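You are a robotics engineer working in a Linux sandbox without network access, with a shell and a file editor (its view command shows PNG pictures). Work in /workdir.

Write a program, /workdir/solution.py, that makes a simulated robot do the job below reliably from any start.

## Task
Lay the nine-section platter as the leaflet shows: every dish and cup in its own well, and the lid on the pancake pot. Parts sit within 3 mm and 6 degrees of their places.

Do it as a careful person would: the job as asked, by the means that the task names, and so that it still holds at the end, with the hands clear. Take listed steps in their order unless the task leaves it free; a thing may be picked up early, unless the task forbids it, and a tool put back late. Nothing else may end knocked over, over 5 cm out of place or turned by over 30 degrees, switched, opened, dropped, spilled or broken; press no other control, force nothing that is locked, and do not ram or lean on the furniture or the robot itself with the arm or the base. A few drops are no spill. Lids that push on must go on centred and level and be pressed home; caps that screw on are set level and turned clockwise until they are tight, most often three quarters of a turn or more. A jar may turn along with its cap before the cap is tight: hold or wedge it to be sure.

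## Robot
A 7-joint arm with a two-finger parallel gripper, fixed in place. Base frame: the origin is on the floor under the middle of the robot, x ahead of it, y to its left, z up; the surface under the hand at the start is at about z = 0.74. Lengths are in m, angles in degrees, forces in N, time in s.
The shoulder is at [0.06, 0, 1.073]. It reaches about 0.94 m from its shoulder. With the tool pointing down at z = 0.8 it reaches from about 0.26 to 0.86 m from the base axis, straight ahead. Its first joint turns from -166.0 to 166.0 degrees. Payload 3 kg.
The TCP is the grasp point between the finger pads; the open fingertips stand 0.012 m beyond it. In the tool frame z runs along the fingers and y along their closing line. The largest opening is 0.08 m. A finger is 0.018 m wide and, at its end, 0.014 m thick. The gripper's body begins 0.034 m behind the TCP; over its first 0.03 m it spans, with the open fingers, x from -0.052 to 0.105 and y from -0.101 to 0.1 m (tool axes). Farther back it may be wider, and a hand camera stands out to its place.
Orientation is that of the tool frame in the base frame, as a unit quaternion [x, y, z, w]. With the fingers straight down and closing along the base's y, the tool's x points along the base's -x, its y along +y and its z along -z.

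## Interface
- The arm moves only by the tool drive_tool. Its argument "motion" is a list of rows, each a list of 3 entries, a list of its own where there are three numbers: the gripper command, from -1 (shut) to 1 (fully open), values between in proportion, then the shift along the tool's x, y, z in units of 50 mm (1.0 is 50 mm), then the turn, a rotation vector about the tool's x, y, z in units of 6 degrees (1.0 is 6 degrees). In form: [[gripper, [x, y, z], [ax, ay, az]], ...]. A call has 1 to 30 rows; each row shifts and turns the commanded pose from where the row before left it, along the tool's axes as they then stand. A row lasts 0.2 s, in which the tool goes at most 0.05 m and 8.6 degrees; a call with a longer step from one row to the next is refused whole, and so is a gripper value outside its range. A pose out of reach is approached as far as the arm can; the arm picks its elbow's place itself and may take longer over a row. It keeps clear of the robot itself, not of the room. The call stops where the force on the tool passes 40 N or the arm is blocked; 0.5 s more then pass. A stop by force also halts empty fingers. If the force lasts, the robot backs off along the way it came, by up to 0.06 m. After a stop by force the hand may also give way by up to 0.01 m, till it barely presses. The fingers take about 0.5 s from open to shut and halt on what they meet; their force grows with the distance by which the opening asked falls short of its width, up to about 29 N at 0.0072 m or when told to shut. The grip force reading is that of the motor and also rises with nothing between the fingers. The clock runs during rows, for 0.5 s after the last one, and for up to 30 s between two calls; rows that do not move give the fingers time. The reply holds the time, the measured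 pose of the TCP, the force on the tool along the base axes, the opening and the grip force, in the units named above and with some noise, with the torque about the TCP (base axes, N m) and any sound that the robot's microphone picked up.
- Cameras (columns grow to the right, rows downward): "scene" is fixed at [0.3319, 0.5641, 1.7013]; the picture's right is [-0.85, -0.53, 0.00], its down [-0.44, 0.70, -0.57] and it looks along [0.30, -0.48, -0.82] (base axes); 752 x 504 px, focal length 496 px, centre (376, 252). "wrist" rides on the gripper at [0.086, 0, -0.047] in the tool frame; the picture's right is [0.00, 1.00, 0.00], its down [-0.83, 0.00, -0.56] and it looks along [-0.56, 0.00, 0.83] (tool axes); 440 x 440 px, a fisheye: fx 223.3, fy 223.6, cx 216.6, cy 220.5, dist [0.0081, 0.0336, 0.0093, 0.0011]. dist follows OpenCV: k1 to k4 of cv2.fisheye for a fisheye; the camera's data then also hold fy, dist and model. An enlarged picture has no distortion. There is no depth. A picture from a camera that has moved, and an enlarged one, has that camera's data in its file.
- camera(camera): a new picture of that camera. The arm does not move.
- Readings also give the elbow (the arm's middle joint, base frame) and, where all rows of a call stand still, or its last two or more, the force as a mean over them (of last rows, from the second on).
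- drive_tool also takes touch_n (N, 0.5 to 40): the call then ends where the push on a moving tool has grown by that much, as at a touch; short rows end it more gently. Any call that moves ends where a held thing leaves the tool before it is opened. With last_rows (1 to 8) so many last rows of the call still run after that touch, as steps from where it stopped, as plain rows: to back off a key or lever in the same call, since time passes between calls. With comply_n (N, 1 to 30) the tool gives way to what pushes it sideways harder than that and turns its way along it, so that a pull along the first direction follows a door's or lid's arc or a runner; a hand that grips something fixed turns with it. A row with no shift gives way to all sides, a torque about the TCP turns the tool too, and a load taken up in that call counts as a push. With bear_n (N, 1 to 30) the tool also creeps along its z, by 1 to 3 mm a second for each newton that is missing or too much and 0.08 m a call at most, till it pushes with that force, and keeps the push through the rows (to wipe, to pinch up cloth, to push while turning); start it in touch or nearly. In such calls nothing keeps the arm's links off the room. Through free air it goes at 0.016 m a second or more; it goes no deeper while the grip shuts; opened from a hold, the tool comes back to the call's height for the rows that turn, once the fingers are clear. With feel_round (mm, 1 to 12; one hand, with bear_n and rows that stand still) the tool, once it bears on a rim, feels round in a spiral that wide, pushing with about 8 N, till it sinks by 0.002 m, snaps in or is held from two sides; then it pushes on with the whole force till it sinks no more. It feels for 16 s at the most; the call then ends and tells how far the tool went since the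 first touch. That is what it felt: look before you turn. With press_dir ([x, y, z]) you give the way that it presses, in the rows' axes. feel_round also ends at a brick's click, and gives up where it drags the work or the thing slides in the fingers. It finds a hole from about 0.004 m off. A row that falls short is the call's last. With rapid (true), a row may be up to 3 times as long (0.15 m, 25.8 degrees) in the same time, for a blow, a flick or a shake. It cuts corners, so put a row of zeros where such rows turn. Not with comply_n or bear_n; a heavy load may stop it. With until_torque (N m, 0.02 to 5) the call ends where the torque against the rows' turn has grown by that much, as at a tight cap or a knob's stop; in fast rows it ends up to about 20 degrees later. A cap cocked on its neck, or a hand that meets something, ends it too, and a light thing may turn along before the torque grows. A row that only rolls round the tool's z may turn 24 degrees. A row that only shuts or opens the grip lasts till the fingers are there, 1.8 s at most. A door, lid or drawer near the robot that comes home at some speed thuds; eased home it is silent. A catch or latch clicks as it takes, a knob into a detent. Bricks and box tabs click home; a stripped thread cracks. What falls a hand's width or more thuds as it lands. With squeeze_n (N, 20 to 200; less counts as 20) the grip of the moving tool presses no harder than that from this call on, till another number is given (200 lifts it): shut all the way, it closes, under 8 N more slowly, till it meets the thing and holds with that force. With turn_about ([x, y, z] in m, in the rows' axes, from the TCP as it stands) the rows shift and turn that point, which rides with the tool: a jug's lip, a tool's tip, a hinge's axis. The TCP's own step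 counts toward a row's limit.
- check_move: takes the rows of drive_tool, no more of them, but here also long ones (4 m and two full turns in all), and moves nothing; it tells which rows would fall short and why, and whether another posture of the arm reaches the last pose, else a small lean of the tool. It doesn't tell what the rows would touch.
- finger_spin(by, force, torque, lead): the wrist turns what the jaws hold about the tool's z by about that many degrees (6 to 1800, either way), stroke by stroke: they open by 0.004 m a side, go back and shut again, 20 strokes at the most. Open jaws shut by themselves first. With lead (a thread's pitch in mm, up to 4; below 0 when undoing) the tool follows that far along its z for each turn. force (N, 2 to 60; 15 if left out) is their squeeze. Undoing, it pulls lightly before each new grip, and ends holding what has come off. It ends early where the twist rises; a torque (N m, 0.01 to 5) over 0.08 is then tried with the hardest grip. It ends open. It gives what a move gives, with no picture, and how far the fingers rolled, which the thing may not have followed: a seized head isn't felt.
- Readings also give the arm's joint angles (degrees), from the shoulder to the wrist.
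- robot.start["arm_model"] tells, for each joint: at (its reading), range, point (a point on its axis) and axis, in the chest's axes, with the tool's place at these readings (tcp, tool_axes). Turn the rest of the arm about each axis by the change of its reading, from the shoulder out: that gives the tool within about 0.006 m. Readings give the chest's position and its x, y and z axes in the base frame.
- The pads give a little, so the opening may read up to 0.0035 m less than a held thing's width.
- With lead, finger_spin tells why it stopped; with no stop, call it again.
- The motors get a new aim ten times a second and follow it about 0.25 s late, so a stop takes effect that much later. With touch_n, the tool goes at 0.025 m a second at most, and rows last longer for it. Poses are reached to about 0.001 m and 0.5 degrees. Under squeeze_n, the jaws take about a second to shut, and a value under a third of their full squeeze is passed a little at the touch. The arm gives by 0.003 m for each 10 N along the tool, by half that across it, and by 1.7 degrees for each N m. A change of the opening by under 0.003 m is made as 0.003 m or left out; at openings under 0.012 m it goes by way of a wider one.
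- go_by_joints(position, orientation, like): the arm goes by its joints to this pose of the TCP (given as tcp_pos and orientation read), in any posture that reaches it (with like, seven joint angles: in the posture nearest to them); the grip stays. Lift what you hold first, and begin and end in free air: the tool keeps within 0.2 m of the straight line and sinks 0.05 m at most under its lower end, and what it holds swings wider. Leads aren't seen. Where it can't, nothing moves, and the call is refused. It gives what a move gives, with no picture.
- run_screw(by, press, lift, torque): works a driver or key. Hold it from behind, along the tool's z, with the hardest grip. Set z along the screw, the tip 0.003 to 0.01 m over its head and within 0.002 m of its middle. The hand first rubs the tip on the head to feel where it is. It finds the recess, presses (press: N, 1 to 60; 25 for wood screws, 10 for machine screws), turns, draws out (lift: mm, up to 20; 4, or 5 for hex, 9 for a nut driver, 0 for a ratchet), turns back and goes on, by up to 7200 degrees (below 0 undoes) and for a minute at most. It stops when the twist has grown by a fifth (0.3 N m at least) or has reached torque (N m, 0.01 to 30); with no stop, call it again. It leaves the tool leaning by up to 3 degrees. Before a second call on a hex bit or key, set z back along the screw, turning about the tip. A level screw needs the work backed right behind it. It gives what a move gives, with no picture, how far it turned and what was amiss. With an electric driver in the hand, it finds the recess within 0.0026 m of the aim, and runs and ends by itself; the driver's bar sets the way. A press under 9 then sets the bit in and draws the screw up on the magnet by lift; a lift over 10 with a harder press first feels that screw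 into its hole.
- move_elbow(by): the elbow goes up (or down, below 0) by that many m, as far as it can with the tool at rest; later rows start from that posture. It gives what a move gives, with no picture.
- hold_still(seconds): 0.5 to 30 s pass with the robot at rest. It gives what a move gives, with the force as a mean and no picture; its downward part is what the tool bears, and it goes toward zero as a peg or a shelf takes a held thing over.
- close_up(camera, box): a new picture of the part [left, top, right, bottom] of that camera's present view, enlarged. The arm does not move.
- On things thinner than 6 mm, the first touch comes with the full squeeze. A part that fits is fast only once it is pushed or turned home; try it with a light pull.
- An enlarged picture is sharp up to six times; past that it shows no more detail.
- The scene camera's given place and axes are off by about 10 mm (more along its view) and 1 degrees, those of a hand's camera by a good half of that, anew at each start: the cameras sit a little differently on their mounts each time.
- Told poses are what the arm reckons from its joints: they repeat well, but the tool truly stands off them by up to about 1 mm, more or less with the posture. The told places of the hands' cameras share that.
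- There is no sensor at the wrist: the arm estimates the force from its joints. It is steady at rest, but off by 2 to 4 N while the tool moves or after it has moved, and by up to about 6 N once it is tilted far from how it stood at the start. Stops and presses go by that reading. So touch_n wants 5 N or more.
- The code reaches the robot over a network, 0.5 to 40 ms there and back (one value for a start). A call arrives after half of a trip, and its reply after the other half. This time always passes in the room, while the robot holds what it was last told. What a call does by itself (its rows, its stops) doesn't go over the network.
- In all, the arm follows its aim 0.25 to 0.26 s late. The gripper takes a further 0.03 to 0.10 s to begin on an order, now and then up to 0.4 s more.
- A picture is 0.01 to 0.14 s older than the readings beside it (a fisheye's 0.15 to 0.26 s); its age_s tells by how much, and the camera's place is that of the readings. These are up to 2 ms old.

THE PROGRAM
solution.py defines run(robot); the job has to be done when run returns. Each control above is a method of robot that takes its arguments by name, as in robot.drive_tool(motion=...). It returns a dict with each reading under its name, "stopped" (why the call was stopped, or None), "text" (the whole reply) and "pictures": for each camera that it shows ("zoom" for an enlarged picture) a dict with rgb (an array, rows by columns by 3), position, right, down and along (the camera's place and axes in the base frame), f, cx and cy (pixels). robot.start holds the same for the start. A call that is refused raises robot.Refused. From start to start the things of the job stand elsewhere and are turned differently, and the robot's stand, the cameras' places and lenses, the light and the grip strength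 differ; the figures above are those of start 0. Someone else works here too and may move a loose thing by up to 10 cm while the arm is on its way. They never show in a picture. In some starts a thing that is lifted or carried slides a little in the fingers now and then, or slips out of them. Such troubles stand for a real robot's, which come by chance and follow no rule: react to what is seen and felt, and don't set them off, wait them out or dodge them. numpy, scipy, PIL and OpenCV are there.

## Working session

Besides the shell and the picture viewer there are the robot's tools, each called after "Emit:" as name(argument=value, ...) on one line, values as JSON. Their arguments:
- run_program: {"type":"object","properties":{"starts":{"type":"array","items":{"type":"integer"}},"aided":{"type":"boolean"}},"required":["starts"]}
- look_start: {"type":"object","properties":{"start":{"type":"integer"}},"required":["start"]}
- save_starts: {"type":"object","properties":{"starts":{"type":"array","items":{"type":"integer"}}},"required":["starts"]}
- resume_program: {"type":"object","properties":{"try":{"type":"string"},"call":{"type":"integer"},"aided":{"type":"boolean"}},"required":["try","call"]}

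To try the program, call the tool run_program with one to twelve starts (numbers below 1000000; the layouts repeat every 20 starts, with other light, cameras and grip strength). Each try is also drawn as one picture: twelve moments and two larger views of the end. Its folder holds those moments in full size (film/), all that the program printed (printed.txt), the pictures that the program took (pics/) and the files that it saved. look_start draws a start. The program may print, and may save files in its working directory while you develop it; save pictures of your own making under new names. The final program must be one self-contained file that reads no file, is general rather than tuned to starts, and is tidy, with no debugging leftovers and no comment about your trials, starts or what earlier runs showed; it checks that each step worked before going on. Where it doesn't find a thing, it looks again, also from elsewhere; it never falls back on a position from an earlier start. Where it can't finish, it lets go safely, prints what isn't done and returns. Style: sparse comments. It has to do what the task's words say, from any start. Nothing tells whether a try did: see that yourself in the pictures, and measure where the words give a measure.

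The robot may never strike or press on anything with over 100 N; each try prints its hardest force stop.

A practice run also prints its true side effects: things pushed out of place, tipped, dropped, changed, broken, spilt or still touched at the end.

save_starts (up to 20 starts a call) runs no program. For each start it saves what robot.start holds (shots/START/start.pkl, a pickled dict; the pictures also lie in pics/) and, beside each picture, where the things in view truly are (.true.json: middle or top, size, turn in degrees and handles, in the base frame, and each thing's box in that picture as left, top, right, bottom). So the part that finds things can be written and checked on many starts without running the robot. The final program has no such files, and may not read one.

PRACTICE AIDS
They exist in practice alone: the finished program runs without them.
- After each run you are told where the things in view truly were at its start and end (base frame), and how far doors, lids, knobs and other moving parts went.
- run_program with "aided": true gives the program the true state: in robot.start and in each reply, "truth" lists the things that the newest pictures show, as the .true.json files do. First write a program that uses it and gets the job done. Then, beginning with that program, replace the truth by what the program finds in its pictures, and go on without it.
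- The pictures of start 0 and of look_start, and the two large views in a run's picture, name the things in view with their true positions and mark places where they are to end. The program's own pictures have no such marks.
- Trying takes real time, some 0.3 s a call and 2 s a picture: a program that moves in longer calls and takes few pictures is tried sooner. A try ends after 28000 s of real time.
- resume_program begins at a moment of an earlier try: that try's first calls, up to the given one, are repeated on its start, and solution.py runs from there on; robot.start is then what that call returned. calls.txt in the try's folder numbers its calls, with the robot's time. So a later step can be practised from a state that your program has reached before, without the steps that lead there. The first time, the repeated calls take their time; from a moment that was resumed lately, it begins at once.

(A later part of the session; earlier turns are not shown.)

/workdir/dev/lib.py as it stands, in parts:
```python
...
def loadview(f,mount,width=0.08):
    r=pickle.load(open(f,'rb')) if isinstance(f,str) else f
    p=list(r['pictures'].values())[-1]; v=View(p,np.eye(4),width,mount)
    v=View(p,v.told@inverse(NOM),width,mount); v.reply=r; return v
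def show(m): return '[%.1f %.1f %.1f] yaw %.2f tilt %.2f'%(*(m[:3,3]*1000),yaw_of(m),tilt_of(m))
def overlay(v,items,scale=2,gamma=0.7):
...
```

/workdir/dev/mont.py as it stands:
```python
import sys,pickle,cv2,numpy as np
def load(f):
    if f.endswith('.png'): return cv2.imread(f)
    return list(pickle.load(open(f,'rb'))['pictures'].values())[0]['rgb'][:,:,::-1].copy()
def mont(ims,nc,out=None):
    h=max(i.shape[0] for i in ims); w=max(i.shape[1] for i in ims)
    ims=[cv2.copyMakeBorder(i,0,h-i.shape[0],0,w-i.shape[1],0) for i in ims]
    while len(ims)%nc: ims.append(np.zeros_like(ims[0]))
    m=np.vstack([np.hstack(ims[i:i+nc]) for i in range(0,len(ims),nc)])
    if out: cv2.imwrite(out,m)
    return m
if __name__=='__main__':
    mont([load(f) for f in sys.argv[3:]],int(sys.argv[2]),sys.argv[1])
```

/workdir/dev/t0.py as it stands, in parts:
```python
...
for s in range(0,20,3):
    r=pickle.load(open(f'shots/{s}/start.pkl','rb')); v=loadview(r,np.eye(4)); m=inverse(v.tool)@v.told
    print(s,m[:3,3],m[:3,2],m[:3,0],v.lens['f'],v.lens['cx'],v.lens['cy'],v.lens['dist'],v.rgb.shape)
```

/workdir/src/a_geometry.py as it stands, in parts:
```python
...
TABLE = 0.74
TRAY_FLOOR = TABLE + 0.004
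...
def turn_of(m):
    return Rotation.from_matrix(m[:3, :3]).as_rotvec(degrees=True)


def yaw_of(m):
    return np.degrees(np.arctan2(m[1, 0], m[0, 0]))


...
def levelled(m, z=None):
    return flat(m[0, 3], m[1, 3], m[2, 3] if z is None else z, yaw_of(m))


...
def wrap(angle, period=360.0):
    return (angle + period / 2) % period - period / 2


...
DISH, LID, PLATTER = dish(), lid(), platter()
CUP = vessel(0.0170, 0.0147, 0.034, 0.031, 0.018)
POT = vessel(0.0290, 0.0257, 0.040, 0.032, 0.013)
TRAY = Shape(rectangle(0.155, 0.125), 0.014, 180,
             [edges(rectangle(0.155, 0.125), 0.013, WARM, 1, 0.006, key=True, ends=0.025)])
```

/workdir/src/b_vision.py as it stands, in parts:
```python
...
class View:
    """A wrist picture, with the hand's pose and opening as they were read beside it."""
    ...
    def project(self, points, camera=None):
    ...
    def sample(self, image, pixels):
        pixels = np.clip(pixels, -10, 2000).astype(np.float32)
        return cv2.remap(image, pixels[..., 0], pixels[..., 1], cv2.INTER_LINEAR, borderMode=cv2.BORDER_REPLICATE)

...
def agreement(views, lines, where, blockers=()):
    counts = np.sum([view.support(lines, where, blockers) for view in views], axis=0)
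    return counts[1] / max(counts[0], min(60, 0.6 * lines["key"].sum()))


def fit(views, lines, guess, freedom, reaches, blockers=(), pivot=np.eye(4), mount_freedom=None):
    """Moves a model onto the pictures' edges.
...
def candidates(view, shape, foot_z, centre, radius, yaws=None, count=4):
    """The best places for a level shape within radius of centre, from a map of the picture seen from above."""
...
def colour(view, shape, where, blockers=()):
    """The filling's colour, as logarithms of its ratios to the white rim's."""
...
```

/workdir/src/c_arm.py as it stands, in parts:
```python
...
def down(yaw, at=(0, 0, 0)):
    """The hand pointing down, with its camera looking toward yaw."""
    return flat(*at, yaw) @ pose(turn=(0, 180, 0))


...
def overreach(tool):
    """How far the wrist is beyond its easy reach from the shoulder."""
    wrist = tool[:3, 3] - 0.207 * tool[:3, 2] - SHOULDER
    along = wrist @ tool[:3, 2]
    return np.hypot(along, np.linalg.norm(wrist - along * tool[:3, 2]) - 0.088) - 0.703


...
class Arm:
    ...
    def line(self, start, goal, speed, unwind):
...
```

View /workdir/pics/m_leaf.png

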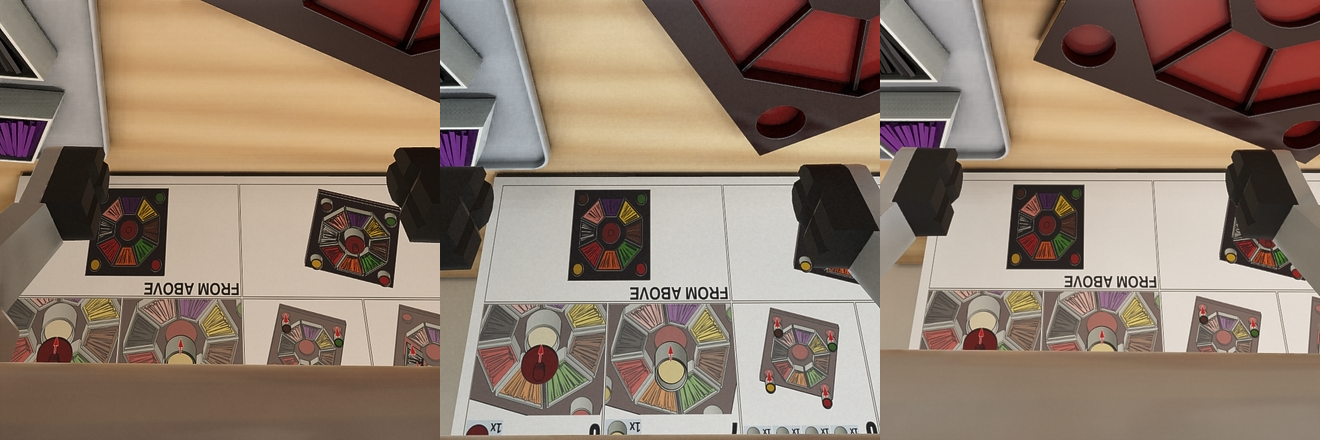

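View /workdir/pics/m_surv.png

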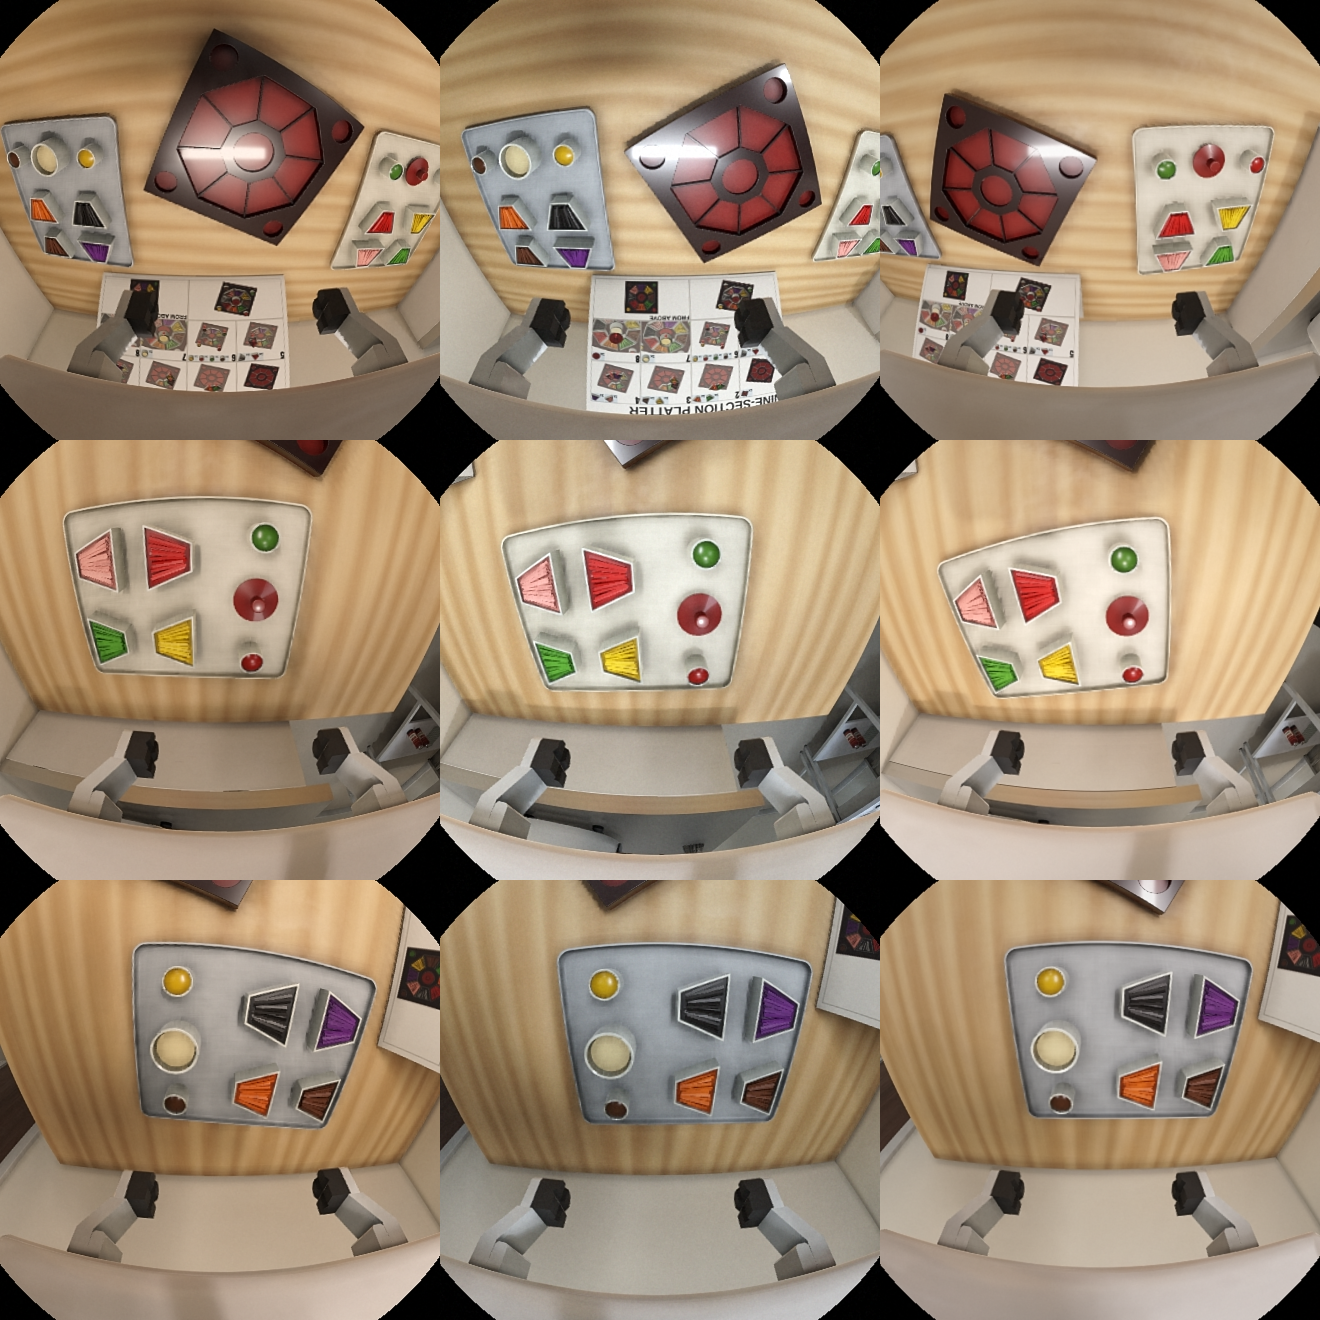

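```bash
cd /workdir; ls shots/0 shots/0/pics; python3 - <<'E'
import json,glob
for s in range(20):
    f=glob.glob(f'shots/{s}/pics/*scene*.true.json')+glob.glob(f'shots/{s}/*scene*.true.json')
    d=json.load(open(f[0]))
    if s==0: print(json.dumps(d)[:3000])
    T=d if isinstance(d,list) else d.get('things',d)
    for t in T:
        if 'platter' in t['name']: print(s,{k:v for k,v in t.items() if k not in('box','name')})
E
```

```text
shots/0:
pics
start.pkl

shots/0/pics:
000_scene.json
000_scene.png
000_scene.true.json
000_wrist.json
000_wrist.png
000_wrist.true.json
{"time_s": 0.0, "things": [{"name": "lacquer platter", "centre": [0.587, 0.015, 0.751], "size": [0.256, 0.256, 0.023], "yaw": -22.0, "tilt": 0, "foot_top_z": [0.74, 0.763], "box": [331, 214, 490, 352]}, {"name": "carrot dish", "centre": [0.633, -0.379, 0.759], "size": [0.079, 0.055, 0.03], "yaw": -92.0, "tilt": 0, "foot_top_z": [0.744, 0.774], "box": [451, 146, 480, 174]}, {"name": "cucumber dish", "centre": [0.733, 0.447, 0.759], "size": [0.079, 0.055, 0.03], "yaw": -80.0, "tilt": 0, "foot_top_z": [0.744, 0.774], "box": [205, 378, 249, 419]}, {"name": "beef dish", "centre": [0.725, -0.383, 0.759], "size": [0.079, 0.055, 0.03], "yaw": -92.0, "tilt": 0, "foot_top_z": [0.744, 0.774], "box": [421, 133, 450, 160]}, {"name": "egg yolk dish", "centre": [0.642, 0.432, 0.759], "size": [0.079, 0.055, 0.03], "yaw": 100.0, "tilt": 0, "foot_top_z": [0.744, 0.774], "box": [254, 406, 296, 450]}, {"name": "cabbage dish", "centre": [0.73, -0.273, 0.759], "size": [0.079, 0.055, 0.03], "yaw": 88.0, "tilt": 0, "foot_top_z": [0.744, 0.774], "box": [404, 161, 433, 190]}, {"name": "shrimp dish", "centre": [0.752, 0.339, 0.759], "size": [0.079, 0.055, 0.03], "yaw": 100.0, "tilt": 0, "foot_top_z": [0.744, 0.774], "box": [242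, 339, 281, 378]}, {"name": "mushroom dish", "centre": [0.638, -0.269, 0.759], "size": [0.079, 0.055, 0.03], "yaw": -92.0, "tilt": 0, "foot_top_z": [0.744, 0.774], "box": [430, 171, 460, 200]}, {"name": "pepper dish", "centre": [0.661, 0.323, 0.759], "size": [0.079, 0.055, 0.03], "yaw": -80.0, "tilt": 0, "foot_top_z": [0.744, 0.774], "box": [277, 346, 316, 385]}, {"name": "mustard cup", "centre": [0.534, -0.24, 0.761], "size": [0.034, 0.034, 0.034], "yaw": -2.0, "tilt": 0, "foot_top_z": [0.744, 0.778], "box": [471, 202, 487, 221]}, {"name": "chilli paste cup", "centre": [0.535, 0.439, 0.761], "size": [0.034, 0.034, 0.034], "yaw": 10.0, "tilt": 0, "foot_top_z": [0.744, 0.778], "box": [306, 445, 327, 469]}, {"name": "pesto cup", "centre": [0.562, 0.281, 0.761], "size": [0.034, 0.034, 0.034], "yaw": 10.0, "tilt": 0, "foot_top_z": [0.744, 0.778], "box": [344, 367, 362, 389]}, {"name": "bean paste cup", "centre": [0.527, -0.4, 0.761], "size": [0.034, 0.034, 0.034], "yaw": -2.0, "tilt": 0, "foot_top_z": [0.744, 0.778], "box": [500, 163, 510, 181]}, {"name": "pancake pot", "centre": [0.53, -0.32, 0.764], "size": [0.058, 0.058, 0.04], "yaw": -2.0, "tilt": 0, "foot_top_z": [0.744, 0.784], "box": [481, 177, 505, 203]}, {"name": "pancake pot lid", "centre": [0.548, 0.36, 0.759], "size": [0.058, 0.058, 0.031], "yaw": 10.0, "tilt": 0, "foot_top_z": [0.744, 0.775], "box": [321, 402, 351, 433]}]}
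0 {'centre': [0.587, 0.015, 0.751], 'size': [0.256, 0.256, 0.023], 'yaw': -22.0, 'tilt': 0, 'foot_top_z': [0.74, 0.763]}
1 {'centre': [0.553, 0.072, 0.751], 'size': [0.256, 0.256, 0.023], 'yaw': 63.0, 'tilt': 0, 'foot_top_z': [0.74, 0.763]}
2 {'centre': [0.544, 0.063, 0.751], 'size': [0.256, 0.256, 0.023], 'yaw': -158.0, 'tilt': 0, 'foot_top_z': [0.74, 0.763]}
3 {'centre': [0.592, 0.164, 0.751], 'size': [0.256, 0.256, 0.023], 'yaw': -58.0, 'tilt': 0, 'foot_top_z': [0.74, 0.763]}
4 {'centre': [0.617, -0.144, 0.751], 'size': [0.256, 0.256, 0.023], 'yaw': -28.0, 'tilt': 0, 'foot_top_z': [0.74, 0.763]}
5 {'centre': [0.595, -0.041, 0.751], 'size': [0.256, 0.256, 0.023], 'yaw': -105.0, 'tilt': 0, 'foot_top_z': [0.74, 0.763]}
6 {'centre': [0.577, 0.049, 0.751], 'size': [0.256, 0.256, 0.023], 'yaw': -174.0, 'tilt': 0, 'foot_top_z': [0.74, 0.763]}
7 {'centre': [0.625, 0.018, 0.751], 'size': [0.256, 0.256, 0.023], 'yaw': 42.0, 'tilt': 0, 'foot_top_z': [0.74, 0.763]}
8 {'centre': [0.588, 0.007, 0.751], 'size': [0.256, 0.256, 0.023], 'yaw': 99.0, 'tilt': 0, 'foot_top_z': [0.74, 0.763]}
9 {'centre': [0.613, 0.095, 0.751], 'size': [0.256, 0.256, 0.023], 'yaw': -22.0, 'tilt': 0, 'foot_top_z': [0.74, 0.763]}
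10 {'centre': [0.567, 0.088, 0.751], 'size': [0.256, 0.256, 0.023], 'yaw': 110.0, 'tilt': 0, 'foot_top_z': [0.74, 0.763]}
11 {'centre': [0.65, 0.042, 0.751], 'size': [0.256, 0.256, 0.023], 'yaw': 179.0, 'tilt': 0, 'foot_top_z': [0.74, 0.763]}
12 {'centre': [0.608, 0.075, 0.751], 'size': [0.256, 0.256, 0.023], 'yaw': -70.0, 'tilt': 0, 'foot_top_z': [0.74, 0.763]}
13 {'centre': [0.593, 0.129, 0.751], 'size': [0.256, 0.256, 0.023], 'yaw': 148.0, 'tilt': 0, 'foot_top_z': [0.74, 0.763]}
14 {'centre': [0.552, 0.043, 0.751], 'size': [0.256, 0.256, 0.023], 'yaw': 23.0, 'tilt': 0, 'foot_top_z': [0.74, 0.763]}
15 {'centre': [0.609, -0.025, 0.751], 'size': [0.256, 0.256, 0.023], 'yaw': 31.0, 'tilt': 0, 'foot_top_z': [0.74, 0.763]}
16 {'centre': [0.646, 0.094, 0.751], 'size': [0.256, 0.256, 0.023], 'yaw': 13.0, 'tilt': 0, 'foot_top_z': [0.74, 0.763]}
17 {'centre': [0.638, -0.017, 0.751], 'size': [0.256, 0.256, 0.023], 'yaw': -85.0, 'tilt': 0, 'foot_top_z': [0.74, 0.763]}
18 {'centre': [0.644, -0.018, 0.751], 'size': [0.256, 0.256, 0.023], 'yaw': -79.0, 'tilt': 0, 'foot_top_z': [0.74, 0.763]}
19 {'centre': [0.628, 0.186, 0.751], 'size': [0.256, 0.256, 0.023], 'yaw': -91.0, 'tilt': 0, 'foot_top_z': [0.74, 0.763]}
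```

```bash
cd /workdir; cat > dev/t4.py <<'E'
from lib import *
import time
def truth(s): return {t['name']:t for t in json.load(open(f'/workdir/shots/{s}/pics/000_scene.true.json'))['things']}
ims=[]
for s in (1,3,4):
    T=truth(s); mount=np.eye(4)
    L=lambda n: loadview(f'runs/006_start{s}/{n}.pkl',mount)
    o=L('o'); t0=time.time()
    c=candidates(o,PLATTER,TABLE,(0.58,0.03),0.3,count=2); print(s,[(round(a,2),show(b)) for a,b in c],time.time()-t0)
    P=fit([o],PLATTER.edges,c[0][1],[.01,.01,.005,1,1,3],[8,6,4,3,2]); print(show(P),agreement([o],PLATTER.edges,P))
    V=[o]+[L(f'p{i}') for i in range(4)]
    P=fit(V,PLATTER.edges,levelled(P,TABLE),[.01,.01,.0002,.05,.05,3],[10,8,6,4,3,2,2],mount_freedom=[.006]*3+[.7]*3)
    print('P',show(P),T['lacquer platter']['centre'],T['lacquer platter']['yaw'],[round(agreement([v],PLATTER.edges,P),2) for v in V],'mount',mount[:3,3]*1000,turn_of(mount),time.time()-t0)
    for n,sy in (('l',1),('r',-1)):
        v=L(n); items=[]
        cen=(0.62,P[1,3]+sy*0.33)
        t0=time.time()
        for sc,w in candidates(v,TRAY,TABLE,cen,0.15,count=2):
            w=fit([v],TRAY.edges,w,[.005,.005,.0005,.1,.1,3],[5,3,2,2]); print('tray',round(sc,2),show(w),round(agreement([v],TRAY.edges,w),2)); items.append((TRAY.edges,w))
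        for nm,S in (('dish',DISH),('cup',CUP),('pot',POT),('lid',LID)):
            for sc,w in candidates(v,S,TRAY_FLOOR,cen,0.22,count=6 if S is DISH else 3):
                w=fit([v],S.edges,w,[.003,.003,.0005,.1,.1,3],[3,2,2]); a=agreement([v],S.edges,w)
                near=min(T.values(),key=lambda t:np.hypot(*(np.array(t['centre'][:2])-w[:2,3])))
                print('  ',nm,round(sc,2),show(w),round(a,2),near['name'],np.array(near['centre'][:2])*1000-w[:2,3]*1000,round(wrap(near['yaw']+90-yaw_of(w))) if S is DISH else '',colour(v,S,w))
                if a>0.6: items.append((S.edges,w))
        print(time.time()-t0)
        ims.append(overlay(v,items,1.5))
mont(ims,3,'pics/t4.png')
E
python3 dev/t4.py
```

```text
1 [(0.65, '[553.0 81.0 740.0] yaw 63.00 tilt 0.00'), (0.2, '[484.0 117.0 740.0] yaw 66.00 tilt 0.00')] 0.41455960273742676
[558.9 84.2 736.4] yaw 63.60 tilt 0.43 0.9499982375023256
P [552.9 71.4 740.0] yaw 63.36 tilt 0.06 [0.553, 0.072, 0.751] 63.0 [np.float64(0.94), np.float64(0.95), np.float64(0.98), np.float64(0.96), np.float64(0.97)] mount [-9.73 -1.11 -5.92] [ 0.32 -0.5  -0.1 ] 0.5951659679412842
tray 0.73 [656.6 399.2 739.9] yaw 178.35 tilt 0.01 0.99
tray 0.38 [745.1 396.6 739.9] yaw 178.33 tilt 0.01 0.43
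   dish 0.86 [668.6 452.8 743.9] yaw 178.23 tilt 0.00 1.0 egg yolk dish [0.37 1.22] 0 [ 0.03 -0.09 -1.34]
   dish 0.86 [665.4 343.5 743.9] yaw -1.69 tilt 0.00 1.0 pepper dish [0.55 0.52] 0 [-0.17 -1.27 -1.29]
   dish 0.86 [760.1 449.8 744.1] yaw -1.19 tilt 0.00 0.99 cucumber dish [0.91 1.2 ] -1 [-0.78 -0.3  -1.18]
   dish 0.75 [756.9 341.0 743.9] yaw 178.29 tilt 0.00 0.99 shrimp dish [1.05 0.01] 0 [ 0.02 -0.27 -0.31]
   dish 0.59 [566.3 395.2 744.1] yaw -90.15 tilt 0.00 0.3 pancake pot lid [-4.35  6.81] 178 [-0.33 -0.98 -0.93]
   dish 0.55 [738.6 349.2 743.9] yaw 178.06 tilt 0.00 0.68 shrimp dish [19.43 -8.19] 0 [ 0.05 -0.11 -0.11]
   cup 0.91 [560.1 321.5 744.0] yaw 0.00 tilt 0.00 1.0 pesto cup [-0.14  0.47]  [-0.79 -0.46 -1.13]
   cup 0.89 [564.8 481.1 744.0] yaw 0.00 tilt 0.00 0.99 chilli paste cup [0.24 0.93]  [-0.27 -1.38 -1.42]
   cup 0.61 [656.4 436.5 744.0] yaw -0.00 tilt 0.00 0.56 egg yolk dish [12.62 17.51]  [-0.05 -0.14 -0.71]
   pot 0.87 [567.5 391.5 744.1] yaw -0.00 tilt 0.00 1.0 pancake pot lid [-5.47 10.54]  [-0.38 -1.05 -1.02]
   pot 0.61 [666.1 449.3 743.9] yaw 0.00 tilt 0.00 0.43 egg yolk dish [2.92 4.68]  [ 0.09 -0.03 -1.33]
   pot 0.48 [662.9 354.7 744.0] yaw 0.00 tilt 0.00 0.4 pepper dish [  3.06 -10.74]  [ 0.01 -0.88 -0.82]
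   lid 0.85 [562.1 401.7 743.8] yaw 0.00 tilt 0.01 1.0 pancake pot lid [-0.08  0.29]  [-0.37 -1.12 -1.11]
   lid 0.59 [671.5 343.3 744.0] yaw 0.00 tilt 0.00 0.4 pepper dish [-5.5   0.71]  [ 0.04 -0.88 -0.82]
   lid 0.46 [667.8 332.1 744.0] yaw 0.00 tilt 0.00 0.36 pepper dish [-1.83 11.9 ]  [-0.05 -0.77 -0.69]
1.755157470703125
tray 0.83 [631.4 -271.5 740.4] yaw 174.39 tilt 0.03 1.0
tray 0.4 [551.1 -263.7 740.2] yaw 174.41 tilt 0.02 0.42
   dish 0.89 [738.3 -226.3 744.0] yaw 174.42 tilt 0.00 0.99 cabbage dish [0.67 0.33] 0 [-0.68 -1.29 -0.57]
   dish 0.89 [636.1 -326.4 744.1] yaw -5.66 tilt 0.00 1.0 carrot dish [-0.06 -0.57] 0 [ 0.01 -0.66 -1.5 ]
   dish 0.88 [727.6 -335.5 744.1] yaw -5.49 tilt 0.00 1.0 beef dish [ 0.37 -0.46] -1 [-0.64 -1.13 -1.41]
   dish 0.88 [646.8 -217.3 744.0] yaw -5.61 tilt 0.00 1.0 mushroom dish [0.2  0.34] 0 [-1.27 -1.33 -1.35]
   dish 0.58 [721.1 -217.3 744.1] yaw 174.09 tilt 0.00 0.68 cabbage dish [17.87 -8.68] 0 [-0.23 -0.67 -0.24]
   dish 0.48 [645.9 -239.1 744.0] yaw 105.54 tilt 0.00 0.44 mushroom dish [ 1.09 22.11] -112 [-0.68 -0.72 -0.74]
   cup 0.9 [545.1 -182.3 744.1] yaw -0.00 tilt 0.00 1.0 mustard cup [-0.12  0.28]  [ 0.01 -0.19 -1.54]
   cup 0.87 [528.9 -341.4 744.0] yaw -0.00 tilt 0.00 0.97 bean paste cup [0.11 0.37]  [-0.8  -1.26 -1.59]
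   cup 0.59 [657.1 -213.6 744.0] yaw -0.00 tilt 0.00 0.6 mushroom dish [-10.08  -3.39]  [-0.63 -0.67 -0.68]
   pot 0.82 [537.1 -261.8 744.0] yaw 0.00 tilt 0.00 0.99 pancake pot [-0.13 -0.21]  [-0.01 -0.09 -0.29]
   pot 0.51 [644.4 -224.7 743.9] yaw 0.00 tilt 0.00 0.4 mushroom dish [2.6  7.68]  [-0.83 -0.89 -0.91]
   pot 0.5 [634.5 -322.4 743.9] yaw 0.00 tilt 0.00 0.45 carrot dish [ 1.52 -4.56]  [ 0.17 -0.43 -1.27]
   lid 0.61 [641.4 -339.7 744.0] yaw 0.00 tilt 0.00 0.31 carrot dish [-5.4  12.71]  [ 0.11 -0.53 -1.27]
   lid 0.61 [530.6 -273.3 743.8] yaw 0.00 tilt 0.01 0.92 pancake pot [ 6.4  11.33]  [-0.08 -0.17 -0.39]
   lid 0.49 [741.5 -348.5 744.0] yaw 0.00 tilt 0.00 0.39 beef dish [-13.51  12.46]  [-0.41 -0.86 -1.11]
1.7584168910980225
3 [(0.73, '[592.0 162.0 740.0] yaw 33.00 tilt 0.00'), (0.21, '[619.0 -174.0 740.0] yaw 0.00 tilt 0.00')] 0.40964341163635254
[593.6 162.0 743.0] yaw 32.48 tilt 0.20 0.9220201522615193
P [592.5 164.5 740.0] yaw 32.14 tilt 0.03 [0.592, 0.164, 0.751] -58.0 [np.float64(0.92), np.float64(0.94), np.float64(0.99), np.float64(0.98), np.float64(0.97)] mount [ 3.13 -4.    1.92] [-0.15 -0.1   0.28] 0.5856599807739258
tray 0.72 [637.7 518.0 740.8] yaw 1.77 tilt 0.04 0.99
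tray 0.35 [545.0 515.1 740.4] yaw 1.78 tilt 0.04 0.39
   dish 0.88 [646.2 572.5 744.0] yaw -178.66 tilt 0.00 1.0 egg yolk dish [-0.16  0.45] 1 [ 0.02 -0.1  -1.32]
   dish 0.87 [649.4 463.0 744.0] yaw 1.64 tilt 0.00 1.0 pepper dish [-0.37 -0.01] 0 [-0.17 -1.29 -1.29]
   dish 0.86 [738.2 575.6 744.0] yaw 1.60 tilt 0.00 1.0 cucumber dish [-0.15  0.35] 0 [-0.77 -0.29 -1.13]
   dish 0.84 [741.2 465.9 744.0] yaw -178.46 tilt 0.00 1.0 shrimp dish [-0.24  0.11] 0 [ 0.01 -0.27 -0.28]
   dish 0.62 [548.3 506.6 744.0] yaw -124.68 tilt 0.00 0.36 pancake pot lid [-6.32  8.42] -143 [-0.4  -1.15 -1.09]
   dish 0.51 [646.7 548.1 744.0] yaw -178.80 tilt 0.00 0.65 egg yolk dish [-0.71 24.94] 1 [-0.13 -0.17 -0.26]
   cup 0.91 [545.4 434.7 743.9] yaw 0.00 tilt 0.00 1.0 pesto cup [-0.41  0.27]  [-0.82 -0.46 -1.1 ]
   cup 0.89 [540.4 595.2 744.0] yaw 0.00 tilt 0.00 0.98 chilli paste cup [-0.35 -0.22]  [-0.23 -1.27 -1.29]
   cup 0.58 [550.9 563.2 744.0] yaw -0.00 tilt 0.00 0.74 chilli paste cup [-10.86  31.79]  [-0.28 -0.28 -0.31]
   pot 0.89 [549.1 502.2 744.1] yaw -0.00 tilt 0.01 1.0 pancake pot lid [-7.08 12.76]  [-0.39 -1.11 -1.06]
   pot 0.64 [643.9 567.4 744.0] yaw 0.00 tilt 0.00 0.45 egg yolk dish [2.06 5.56]  [ 0.07 -0.04 -1.29]
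   pot 0.55 [733.7 569.7 743.9] yaw 0.00 tilt 0.00 0.47 cucumber dish [4.28 6.28]  [-0.61 -0.18 -0.98]
   lid 0.87 [542.7 515.1 743.8] yaw 0.00 tilt 0.01 1.0 pancake pot lid [-0.72 -0.14]  [-0.34 -1.07 -1.03]
   lid 0.62 [655.4 465.6 744.0] yaw 0.00 tilt 0.00 0.35 pepper dish [-6.43 -2.61]  [ 0.05 -0.95 -0.91]
   lid 0.46 [751.6 471.8 744.0] yaw 0.00 tilt 0.00 0.35 shrimp dish [-10.6   -5.85]  [ 0.14 -0.06 -0.06]
1.7546789646148682
tray 0.82 [643.9 -175.5 740.5] yaw 0.05 tilt 0.01 1.0
tray 0.43 [558.0 -175.6 740.3] yaw 0.10 tilt 0.02 0.43
   dish 0.88 [745.6 -120.3 744.0] yaw 179.98 tilt 0.00 0.99 cabbage dish [-0.65 -0.73] 0 [-0.68 -1.28 -0.52]
   dish 0.88 [653.8 -229.7 744.1] yaw -0.06 tilt 0.00 1.0 carrot dish [-0.78 -1.28] 0 [ 0.05 -0.6  -1.37]
   dish 0.87 [745.8 -229.8 744.1] yaw 0.06 tilt 0.00 0.99 beef dish [-0.76 -1.17] 0 [-0.65 -1.15 -1.41]
   dish 0.87 [653.8 -120.3 744.0] yaw 0.04 tilt 0.00 1.0 mushroom dish [-0.78 -0.75] 0 [-1.37 -1.41 -1.37]
   dish 0.56 [727.7 -112.9 744.1] yaw -179.82 tilt 0.00 0.69 cabbage dish [17.32 -8.08] 0 [-0.26 -0.66 -0.22]
   dish 0.5 [552.2 -80.2 744.1] yaw 89.97 tilt 0.00 0.44 mustard cup [ -4.21 -15.78] 0 [-0.07 -0.07 -0.06]
   cup 0.9 [549.2 -95.3 744.0] yaw -0.00 tilt 0.00 1.0 mustard cup [-1.17 -0.73]  [ 0.   -0.19 -1.6 ]
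   cup 0.85 [548.9 -255.1 744.0] yaw 0.00 tilt 0.00 0.96 bean paste cup [-0.92 -0.88]  [-0.8  -1.2  -1.49]
   cup 0.57 [643.3 -113.3 744.0] yaw -0.00 tilt 0.00 0.43 mushroom dish [ 9.73 -7.65]  [-0.6  -0.59 -0.59]
   pot 0.82 [549.1 -175.1 744.0] yaw 0.00 tilt 0.00 1.0 pancake pot [-1.07 -0.85]  [ 0.01 -0.06 -0.26]
   pot 0.49 [652.2 -222.1 743.9] yaw 0.00 tilt 0.00 0.46 carrot dish [ 0.85 -8.89]  [ 0.2  -0.41 -1.25]
   pot 0.48 [741.2 -223.8 744.0] yaw 0.00 tilt 0.01 0.43 beef dish [ 3.79 -7.2 ]  [-0.4  -0.83 -1.07]
   lid 0.63 [542.2 -187.5 743.8] yaw 0.00 tilt 0.01 0.91 pancake pot [ 5.76 11.53]  [-0.07 -0.15 -0.36]
   lid 0.62 [659.8 -240.8 743.9] yaw 0.00 tilt 0.00 0.35 carrot dish [-6.84  9.81]  [ 0.17 -0.49 -1.16]
   lid 0.5 [760.4 -241.2 744.0] yaw 0.00 tilt 0.00 0.39 beef dish [-15.4   10.16]  [-0.41 -0.83 -1.08]
1.7985105514526367
4 [(0.51, '[613.0 -132.0 740.0] yaw 63.00 tilt 0.00')] 0.41760897636413574
[625.0 -143.6 729.7] yaw 62.12 tilt 0.80 0.9354560481190158
P [617.3 -145.0 740.0] yaw 62.02 tilt 0.05 [0.617, -0.144, 0.751] -28.0 [np.float64(0.9), np.float64(0.94), np.float64(0.97), np.float64(0.97), np.float64(0.98)] mount [ -0.59  -5.21 -10.9 ] [-0.75 -0.35  0.  ] 0.5911085605621338
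tray 0.71 [656.0 220.2 740.3] yaw 7.40 tilt 0.02 1.0
tray 0.37 [743.1 231.6 740.1] yaw 7.37 tilt 0.01 0.43
   dish 0.87 [673.0 166.9 744.0] yaw 7.64 tilt 0.00 1.0 pepper dish [-1.04  1.14] -1 [-0.15 -1.31 -1.34]
   dish 0.87 [659.1 275.5 743.9] yaw -172.45 tilt 0.01 1.0 egg yolk dish [-1.07  1.49] -1 [ 0.02 -0.08 -1.32]
   dish 0.84 [750.2 287.0 744.0] yaw 7.97 tilt 0.00 0.96 cucumber dish [-1.2   1.96] -1 [-0.71 -0.23 -1.14]
   dish 0.8 [764.1 178.8 744.0] yaw -172.69 tilt 0.00 0.99 shrimp dish [-1.1   1.23] 0 [ 0.02 -0.25 -0.28]
   dish 0.62 [564.8 200.0 744.0] yaw -64.73 tilt 0.00 0.31 pancake pot lid [-3.79  9.04] 162 [-0.35 -1.06 -1.02]
   dish 0.54 [662.5 251.5 744.0] yaw -172.48 tilt 0.00 0.63 egg yolk dish [-4.46 25.54] -1 [-0.11 -0.12 -0.24]
   cup 0.91 [572.6 128.6 743.9] yaw 0.00 tilt 0.00 0.99 pesto cup [-1.55  1.36]  [-0.68 -0.41 -1.  ]
   cup 0.87 [551.8 287.2 744.0] yaw 0.00 tilt 0.00 0.96 chilli paste cup [-0.8   0.81]  [-0.22 -1.23 -1.25]
   cup 0.57 [757.1 303.5 744.0] yaw 0.00 tilt 0.00 0.56 cucumber dish [ -8.06 -14.5 ]  [-0.37 -0.19 -0.74]
   pot 0.88 [566.5 194.5 744.1] yaw -0.00 tilt 0.01 1.0 pancake pot lid [-5.48 14.47]  [-0.37 -1.01 -0.99]
   pot 0.63 [655.5 270.1 744.0] yaw 0.00 tilt 0.00 0.45 egg yolk dish [2.51 6.85]  [ 0.07 -0.02 -1.35]
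   pot 0.54 [744.9 281.0 744.0] yaw 0.00 tilt 0.00 0.47 cucumber dish [4.07 7.99]  [-0.57 -0.15 -0.96]
   lid 0.86 [561.9 208.1 743.7] yaw 0.00 tilt 0.01 0.99 pancake pot lid [-0.89  0.87]  [-0.29 -1.   -0.97]
   lid 0.64 [681.2 172.4 744.0] yaw 0.00 tilt 0.00 0.33 pepper dish [-9.21 -4.37]  [ 0.01 -1.01 -0.98]
   lid 0.47 [675.7 183.8 744.0] yaw 0.00 tilt 0.00 0.33 pepper dish [ -3.66 -15.8 ]  [-0.   -1.   -1.02]
1.7781970500946045
tray 0.82 [642.8 -476.8 740.8] yaw -0.08 tilt 0.06 1.0
tray 0.43 [560.0 -476.7 740.5] yaw -0.03 tilt 0.04 0.42
   dish 0.89 [744.8 -531.6 744.0] yaw -0.04 tilt 0.00 1.0 beef dish [0.24 0.55] 0 [-0.6  -1.1  -1.35]
   dish 0.89 [744.8 -421.5 744.1] yaw 179.93 tilt 0.00 0.99 cabbage dish [0.24 0.55] 0 [-0.64 -1.24 -0.52]
   dish 0.88 [652.7 -421.4 744.0] yaw -0.10 tilt 0.00 1.0 mushroom dish [0.27 0.35] 0 [-1.23 -1.29 -1.3 ]
   dish 0.88 [652.5 -531.2 744.0] yaw -0.13 tilt 0.00 1.0 carrot dish [0.53 0.19] 0 [ 0.03 -0.6  -1.45]
   dish 0.56 [727.1 -414.3 744.0] yaw 179.66 tilt 0.00 0.7 cabbage dish [17.89 -6.72] 0 [-0.22 -0.64 -0.19]
   dish 0.52 [551.2 -381.1 744.1] yaw 89.82 tilt 0.00 0.44 mustard cup [ -3.15 -14.86] 0 [-0.05 -0.05 -0.03]
   cup 0.9 [548.0 -396.1 744.0] yaw -0.00 tilt 0.00 1.0 mustard cup [-0.03  0.12]  [ 0.01 -0.17 -1.34]
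   cup 0.86 [547.2 -556.3 744.0] yaw 0.00 tilt 0.00 0.96 bean paste cup [0.76 0.31]  [-0.78 -1.24 -1.55]
   cup 0.58 [662.8 -416.8 744.0] yaw -0.00 tilt 0.00 0.56 mushroom dish [-9.83 -4.17]  [-0.44 -0.46 -0.48]
   pot 0.81 [547.8 -476.1 743.9] yaw 0.00 tilt 0.00 1.0 pancake pot [0.24 0.15]  [-0.03 -0.08 -0.26]
   pot 0.52 [652.2 -428.0 744.0] yaw 0.00 tilt 0.00 0.39 mushroom dish [0.81 6.96]  [-0.79 -0.86 -0.86]
   pot 0.5 [650.7 -524.1 743.9] yaw 0.00 tilt 0.00 0.42 carrot dish [ 2.32 -6.94]  [ 0.14 -0.43 -1.3 ]
   lid 0.61 [658.4 -542.0 744.0] yaw 0.00 tilt 0.00 0.33 carrot dish [-5.36 11.01]  [ 0.14 -0.48 -1.2 ]
   lid 0.59 [541.5 -487.9 743.8] yaw 0.00 tilt 0.00 0.84 pancake pot [ 6.46 11.91]  [-0.08 -0.16 -0.36]
   lid 0.5 [759.1 -542.5 744.0] yaw 0.00 tilt 0.00 0.38 beef dish [-14.15  11.49]  [-0.35 -0.81 -1.05]
1.7710230350494385
```

```bash
cd /workdir; cat > dev/t5.py <<'E'
from lib import *
def truth(s): return {t['name']:t for t in json.load(open(f'/workdir/shots/{s}/pics/000_scene.true.json'))['things']}
ims=[]
for s in range(20):
    T=truth(s); st=pickle.load(open(f'shots/{s}/start.pkl','rb')); p=st['pictures']['scene']
    v=View(p,np.eye(4),0.08,np.eye(4))
    xs=np.arange(1.1,0.2,-0.0025); ys=np.arange(0.85,-0.85,-0.0025)
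    g=np.stack(np.broadcast_arrays(xs[:,None],ys[None],0.74),-1)
    im=v.sample(v.rgb,v.project(g)).clip(0,255).astype(np.uint8)[:,:,::-1].copy()
    for x in (0.8,0.85,0.9): cv2.line(im,(0,int((1.1-x)/0.0025)),(680,int((1.1-x)/0.0025)),(255,0,0),1)
    cv2.putText(im,str(s),(5,25),0,0.8,(0,0,255),2)
    ims.append(cv2.resize(im,None,fx=0.7,fy=0.7,interpolation=cv2.INTER_AREA))
    print(s,T['lacquer platter']['centre'][:2],*[(n[:4],T[n+' dish']['centre'][:2],round(overreach(down(0,(*T[n+' dish']['centre'][:2],0.772)))*1000)) for n in ('cabbage','shrimp','cucumber','beef','egg yolk')])
mont(ims,4,'pics/t5.png')
E
python3 dev/t5.py | sed 's/np.float64//g'
```

```text
0 [0.587, 0.015] ('cabb', [0.73, -0.273], -61) ('shri', [0.752, 0.339], -14) ('cucu', [0.733, 0.447], 23) ('beef', [0.725, -0.383], -17) ('egg ', [0.642, 0.432], -59)
1 [0.553, 0.072] ('cabb', [0.739, -0.226], -68) ('shri', [0.758, 0.341], -8) ('cucu', [0.761, 0.451], 48) ('beef', [0.728, -0.336], -37) ('egg ', [0.669, 0.454], -25)
2 [0.544, 0.063] ('cabb', [0.745, -0.221], -64) ('shri', [0.77, 0.367], 14) ('cucu', [0.767, 0.477], 68) ('beef', [0.745, -0.331], -24) ('egg ', [0.675, 0.475], -8)
3 [0.592, 0.164] ('cabb', [0.745, -0.121], -88) ('shri', [0.741, 0.466], 40) ('cucu', [0.738, 0.576], 104) ('beef', [0.745, -0.231], -61) ('egg ', [0.646, 0.573], 35)
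4 [0.617, -0.144] ('cabb', [0.745, -0.421], 19) ('shri', [0.763, 0.18], -58) ('cucu', [0.749, 0.289], -37) ('beef', [0.745, -0.531], 81) ('egg ', [0.658, 0.277], -124)
5 [0.595, -0.041] ('cabb', [0.795, -0.321], 17) ('shri', [0.786, 0.24], -20) ('cucu', [0.79, 0.35], 25) ('beef', [0.795, -0.431], 67) ('egg ', [0.698, 0.354], -55)
6 [0.577, 0.049] ('cabb', [0.735, -0.217], -75) ('shri', [0.764, 0.362], 7) ('cucu', [0.763, 0.472], 62) ('beef', [0.735, -0.327], -34) ('egg ', [0.671, 0.471], -13)
7 [0.625, 0.018] ('cabb', [0.795, -0.271], -1) ('shri', [0.789, 0.291], 0) ('cucu', [0.797, 0.401], 54) ('beef', [0.795, -0.381], 43) ('egg ', [0.705, 0.407], -22)
8 [0.588, 0.007] ('cabb', [0.732, -0.324], -38) ('shri', [0.777, 0.276], -16) ('cucu', [0.767, 0.385], 20) ('beef', [0.725, -0.434], 9) ('egg ', [0.675, 0.376], -63)
9 [0.613, 0.095] ('cabb', [0.749, -0.175], -73) ('shri', [0.729, 0.411], 0) ('cucu', [0.727, 0.521], 61) ('beef', [0.744, -0.285], -43) ('egg ', [0.636, 0.519], -9)
10 [0.567, 0.088] ('cabb', [0.736, -0.167], -87) ('shri', [0.767, 0.404], 29) ('cucu', [0.767, 0.514], 89) ('beef', [0.742, -0.276], -48) ('egg ', [0.675, 0.513], 16)
11 [0.65, 0.042] ('cabb', [0.795, -0.221], -17) ('shri', [0.778, 0.34], 10) ('cucu', [0.786, 0.449], 68) ('beef', [0.795, -0.331], 21) ('egg ', [0.695, 0.456], -3)
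12 [0.608, 0.075] ('cabb', [0.736, -0.217], -74) ('shri', [0.735, 0.351], -24) ('cucu', [0.735, 0.461], 32) ('beef', [0.74, -0.327], -30) ('egg ', [0.643, 0.461], -41)
13 [0.593, 0.129] ('cabb', [0.745, -0.171], -78) ('shri', [0.762, 0.416], 31) ('cucu', [0.757, 0.526], 88) ('beef', [0.745, -0.281], -44) ('egg ', [0.665, 0.522], 14)
14 [0.552, 0.043] ('cabb', [0.745, -0.221], -64) ('shri', [0.75, 0.341], -15) ('cucu', [0.759, 0.45], 46) ('beef', [0.745, -0.331], -24) ('egg ', [0.668, 0.458], -23)
15 [0.609, -0.025] ('cabb', [0.795, -0.321], 17) ('shri', [0.791, 0.253], -11) ('cucu', [0.791, 0.363], 31) ('beef', [0.795, -0.431], 67) ('egg ', [0.699, 0.363], -49)
16 [0.646, 0.094] ('cabb', [0.745, -0.221], -64) ('shri', [0.766, 0.345], 1) ('cucu', [0.767, 0.455], 56) ('beef', [0.745, -0.331], -24) ('egg ', [0.675, 0.456], -19)
17 [0.638, -0.017] ('cabb', [0.745, -0.271], -48) ('shri', [0.761, 0.294], -24) ('cucu', [0.768, 0.404], 30) ('beef', [0.745, -0.381], -1) ('egg ', [0.676, 0.41], -44)
18 [0.644, -0.018] ('cabb', [0.745, -0.271], -48) ('shri', [0.732, 0.303], -47) ('cucu', [0.735, 0.413], 7) ('beef', [0.745, -0.381], -1) ('egg ', [0.643, 0.415], -68)
19 [0.628, 0.186] ('cabb', [0.738, -0.124], -94) ('shri', [0.747, 0.445], 34) ('cucu', [0.751, 0.555], 101) ('beef', [0.735, -0.233], -70) ('egg ', [0.659, 0.559], 34)
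```

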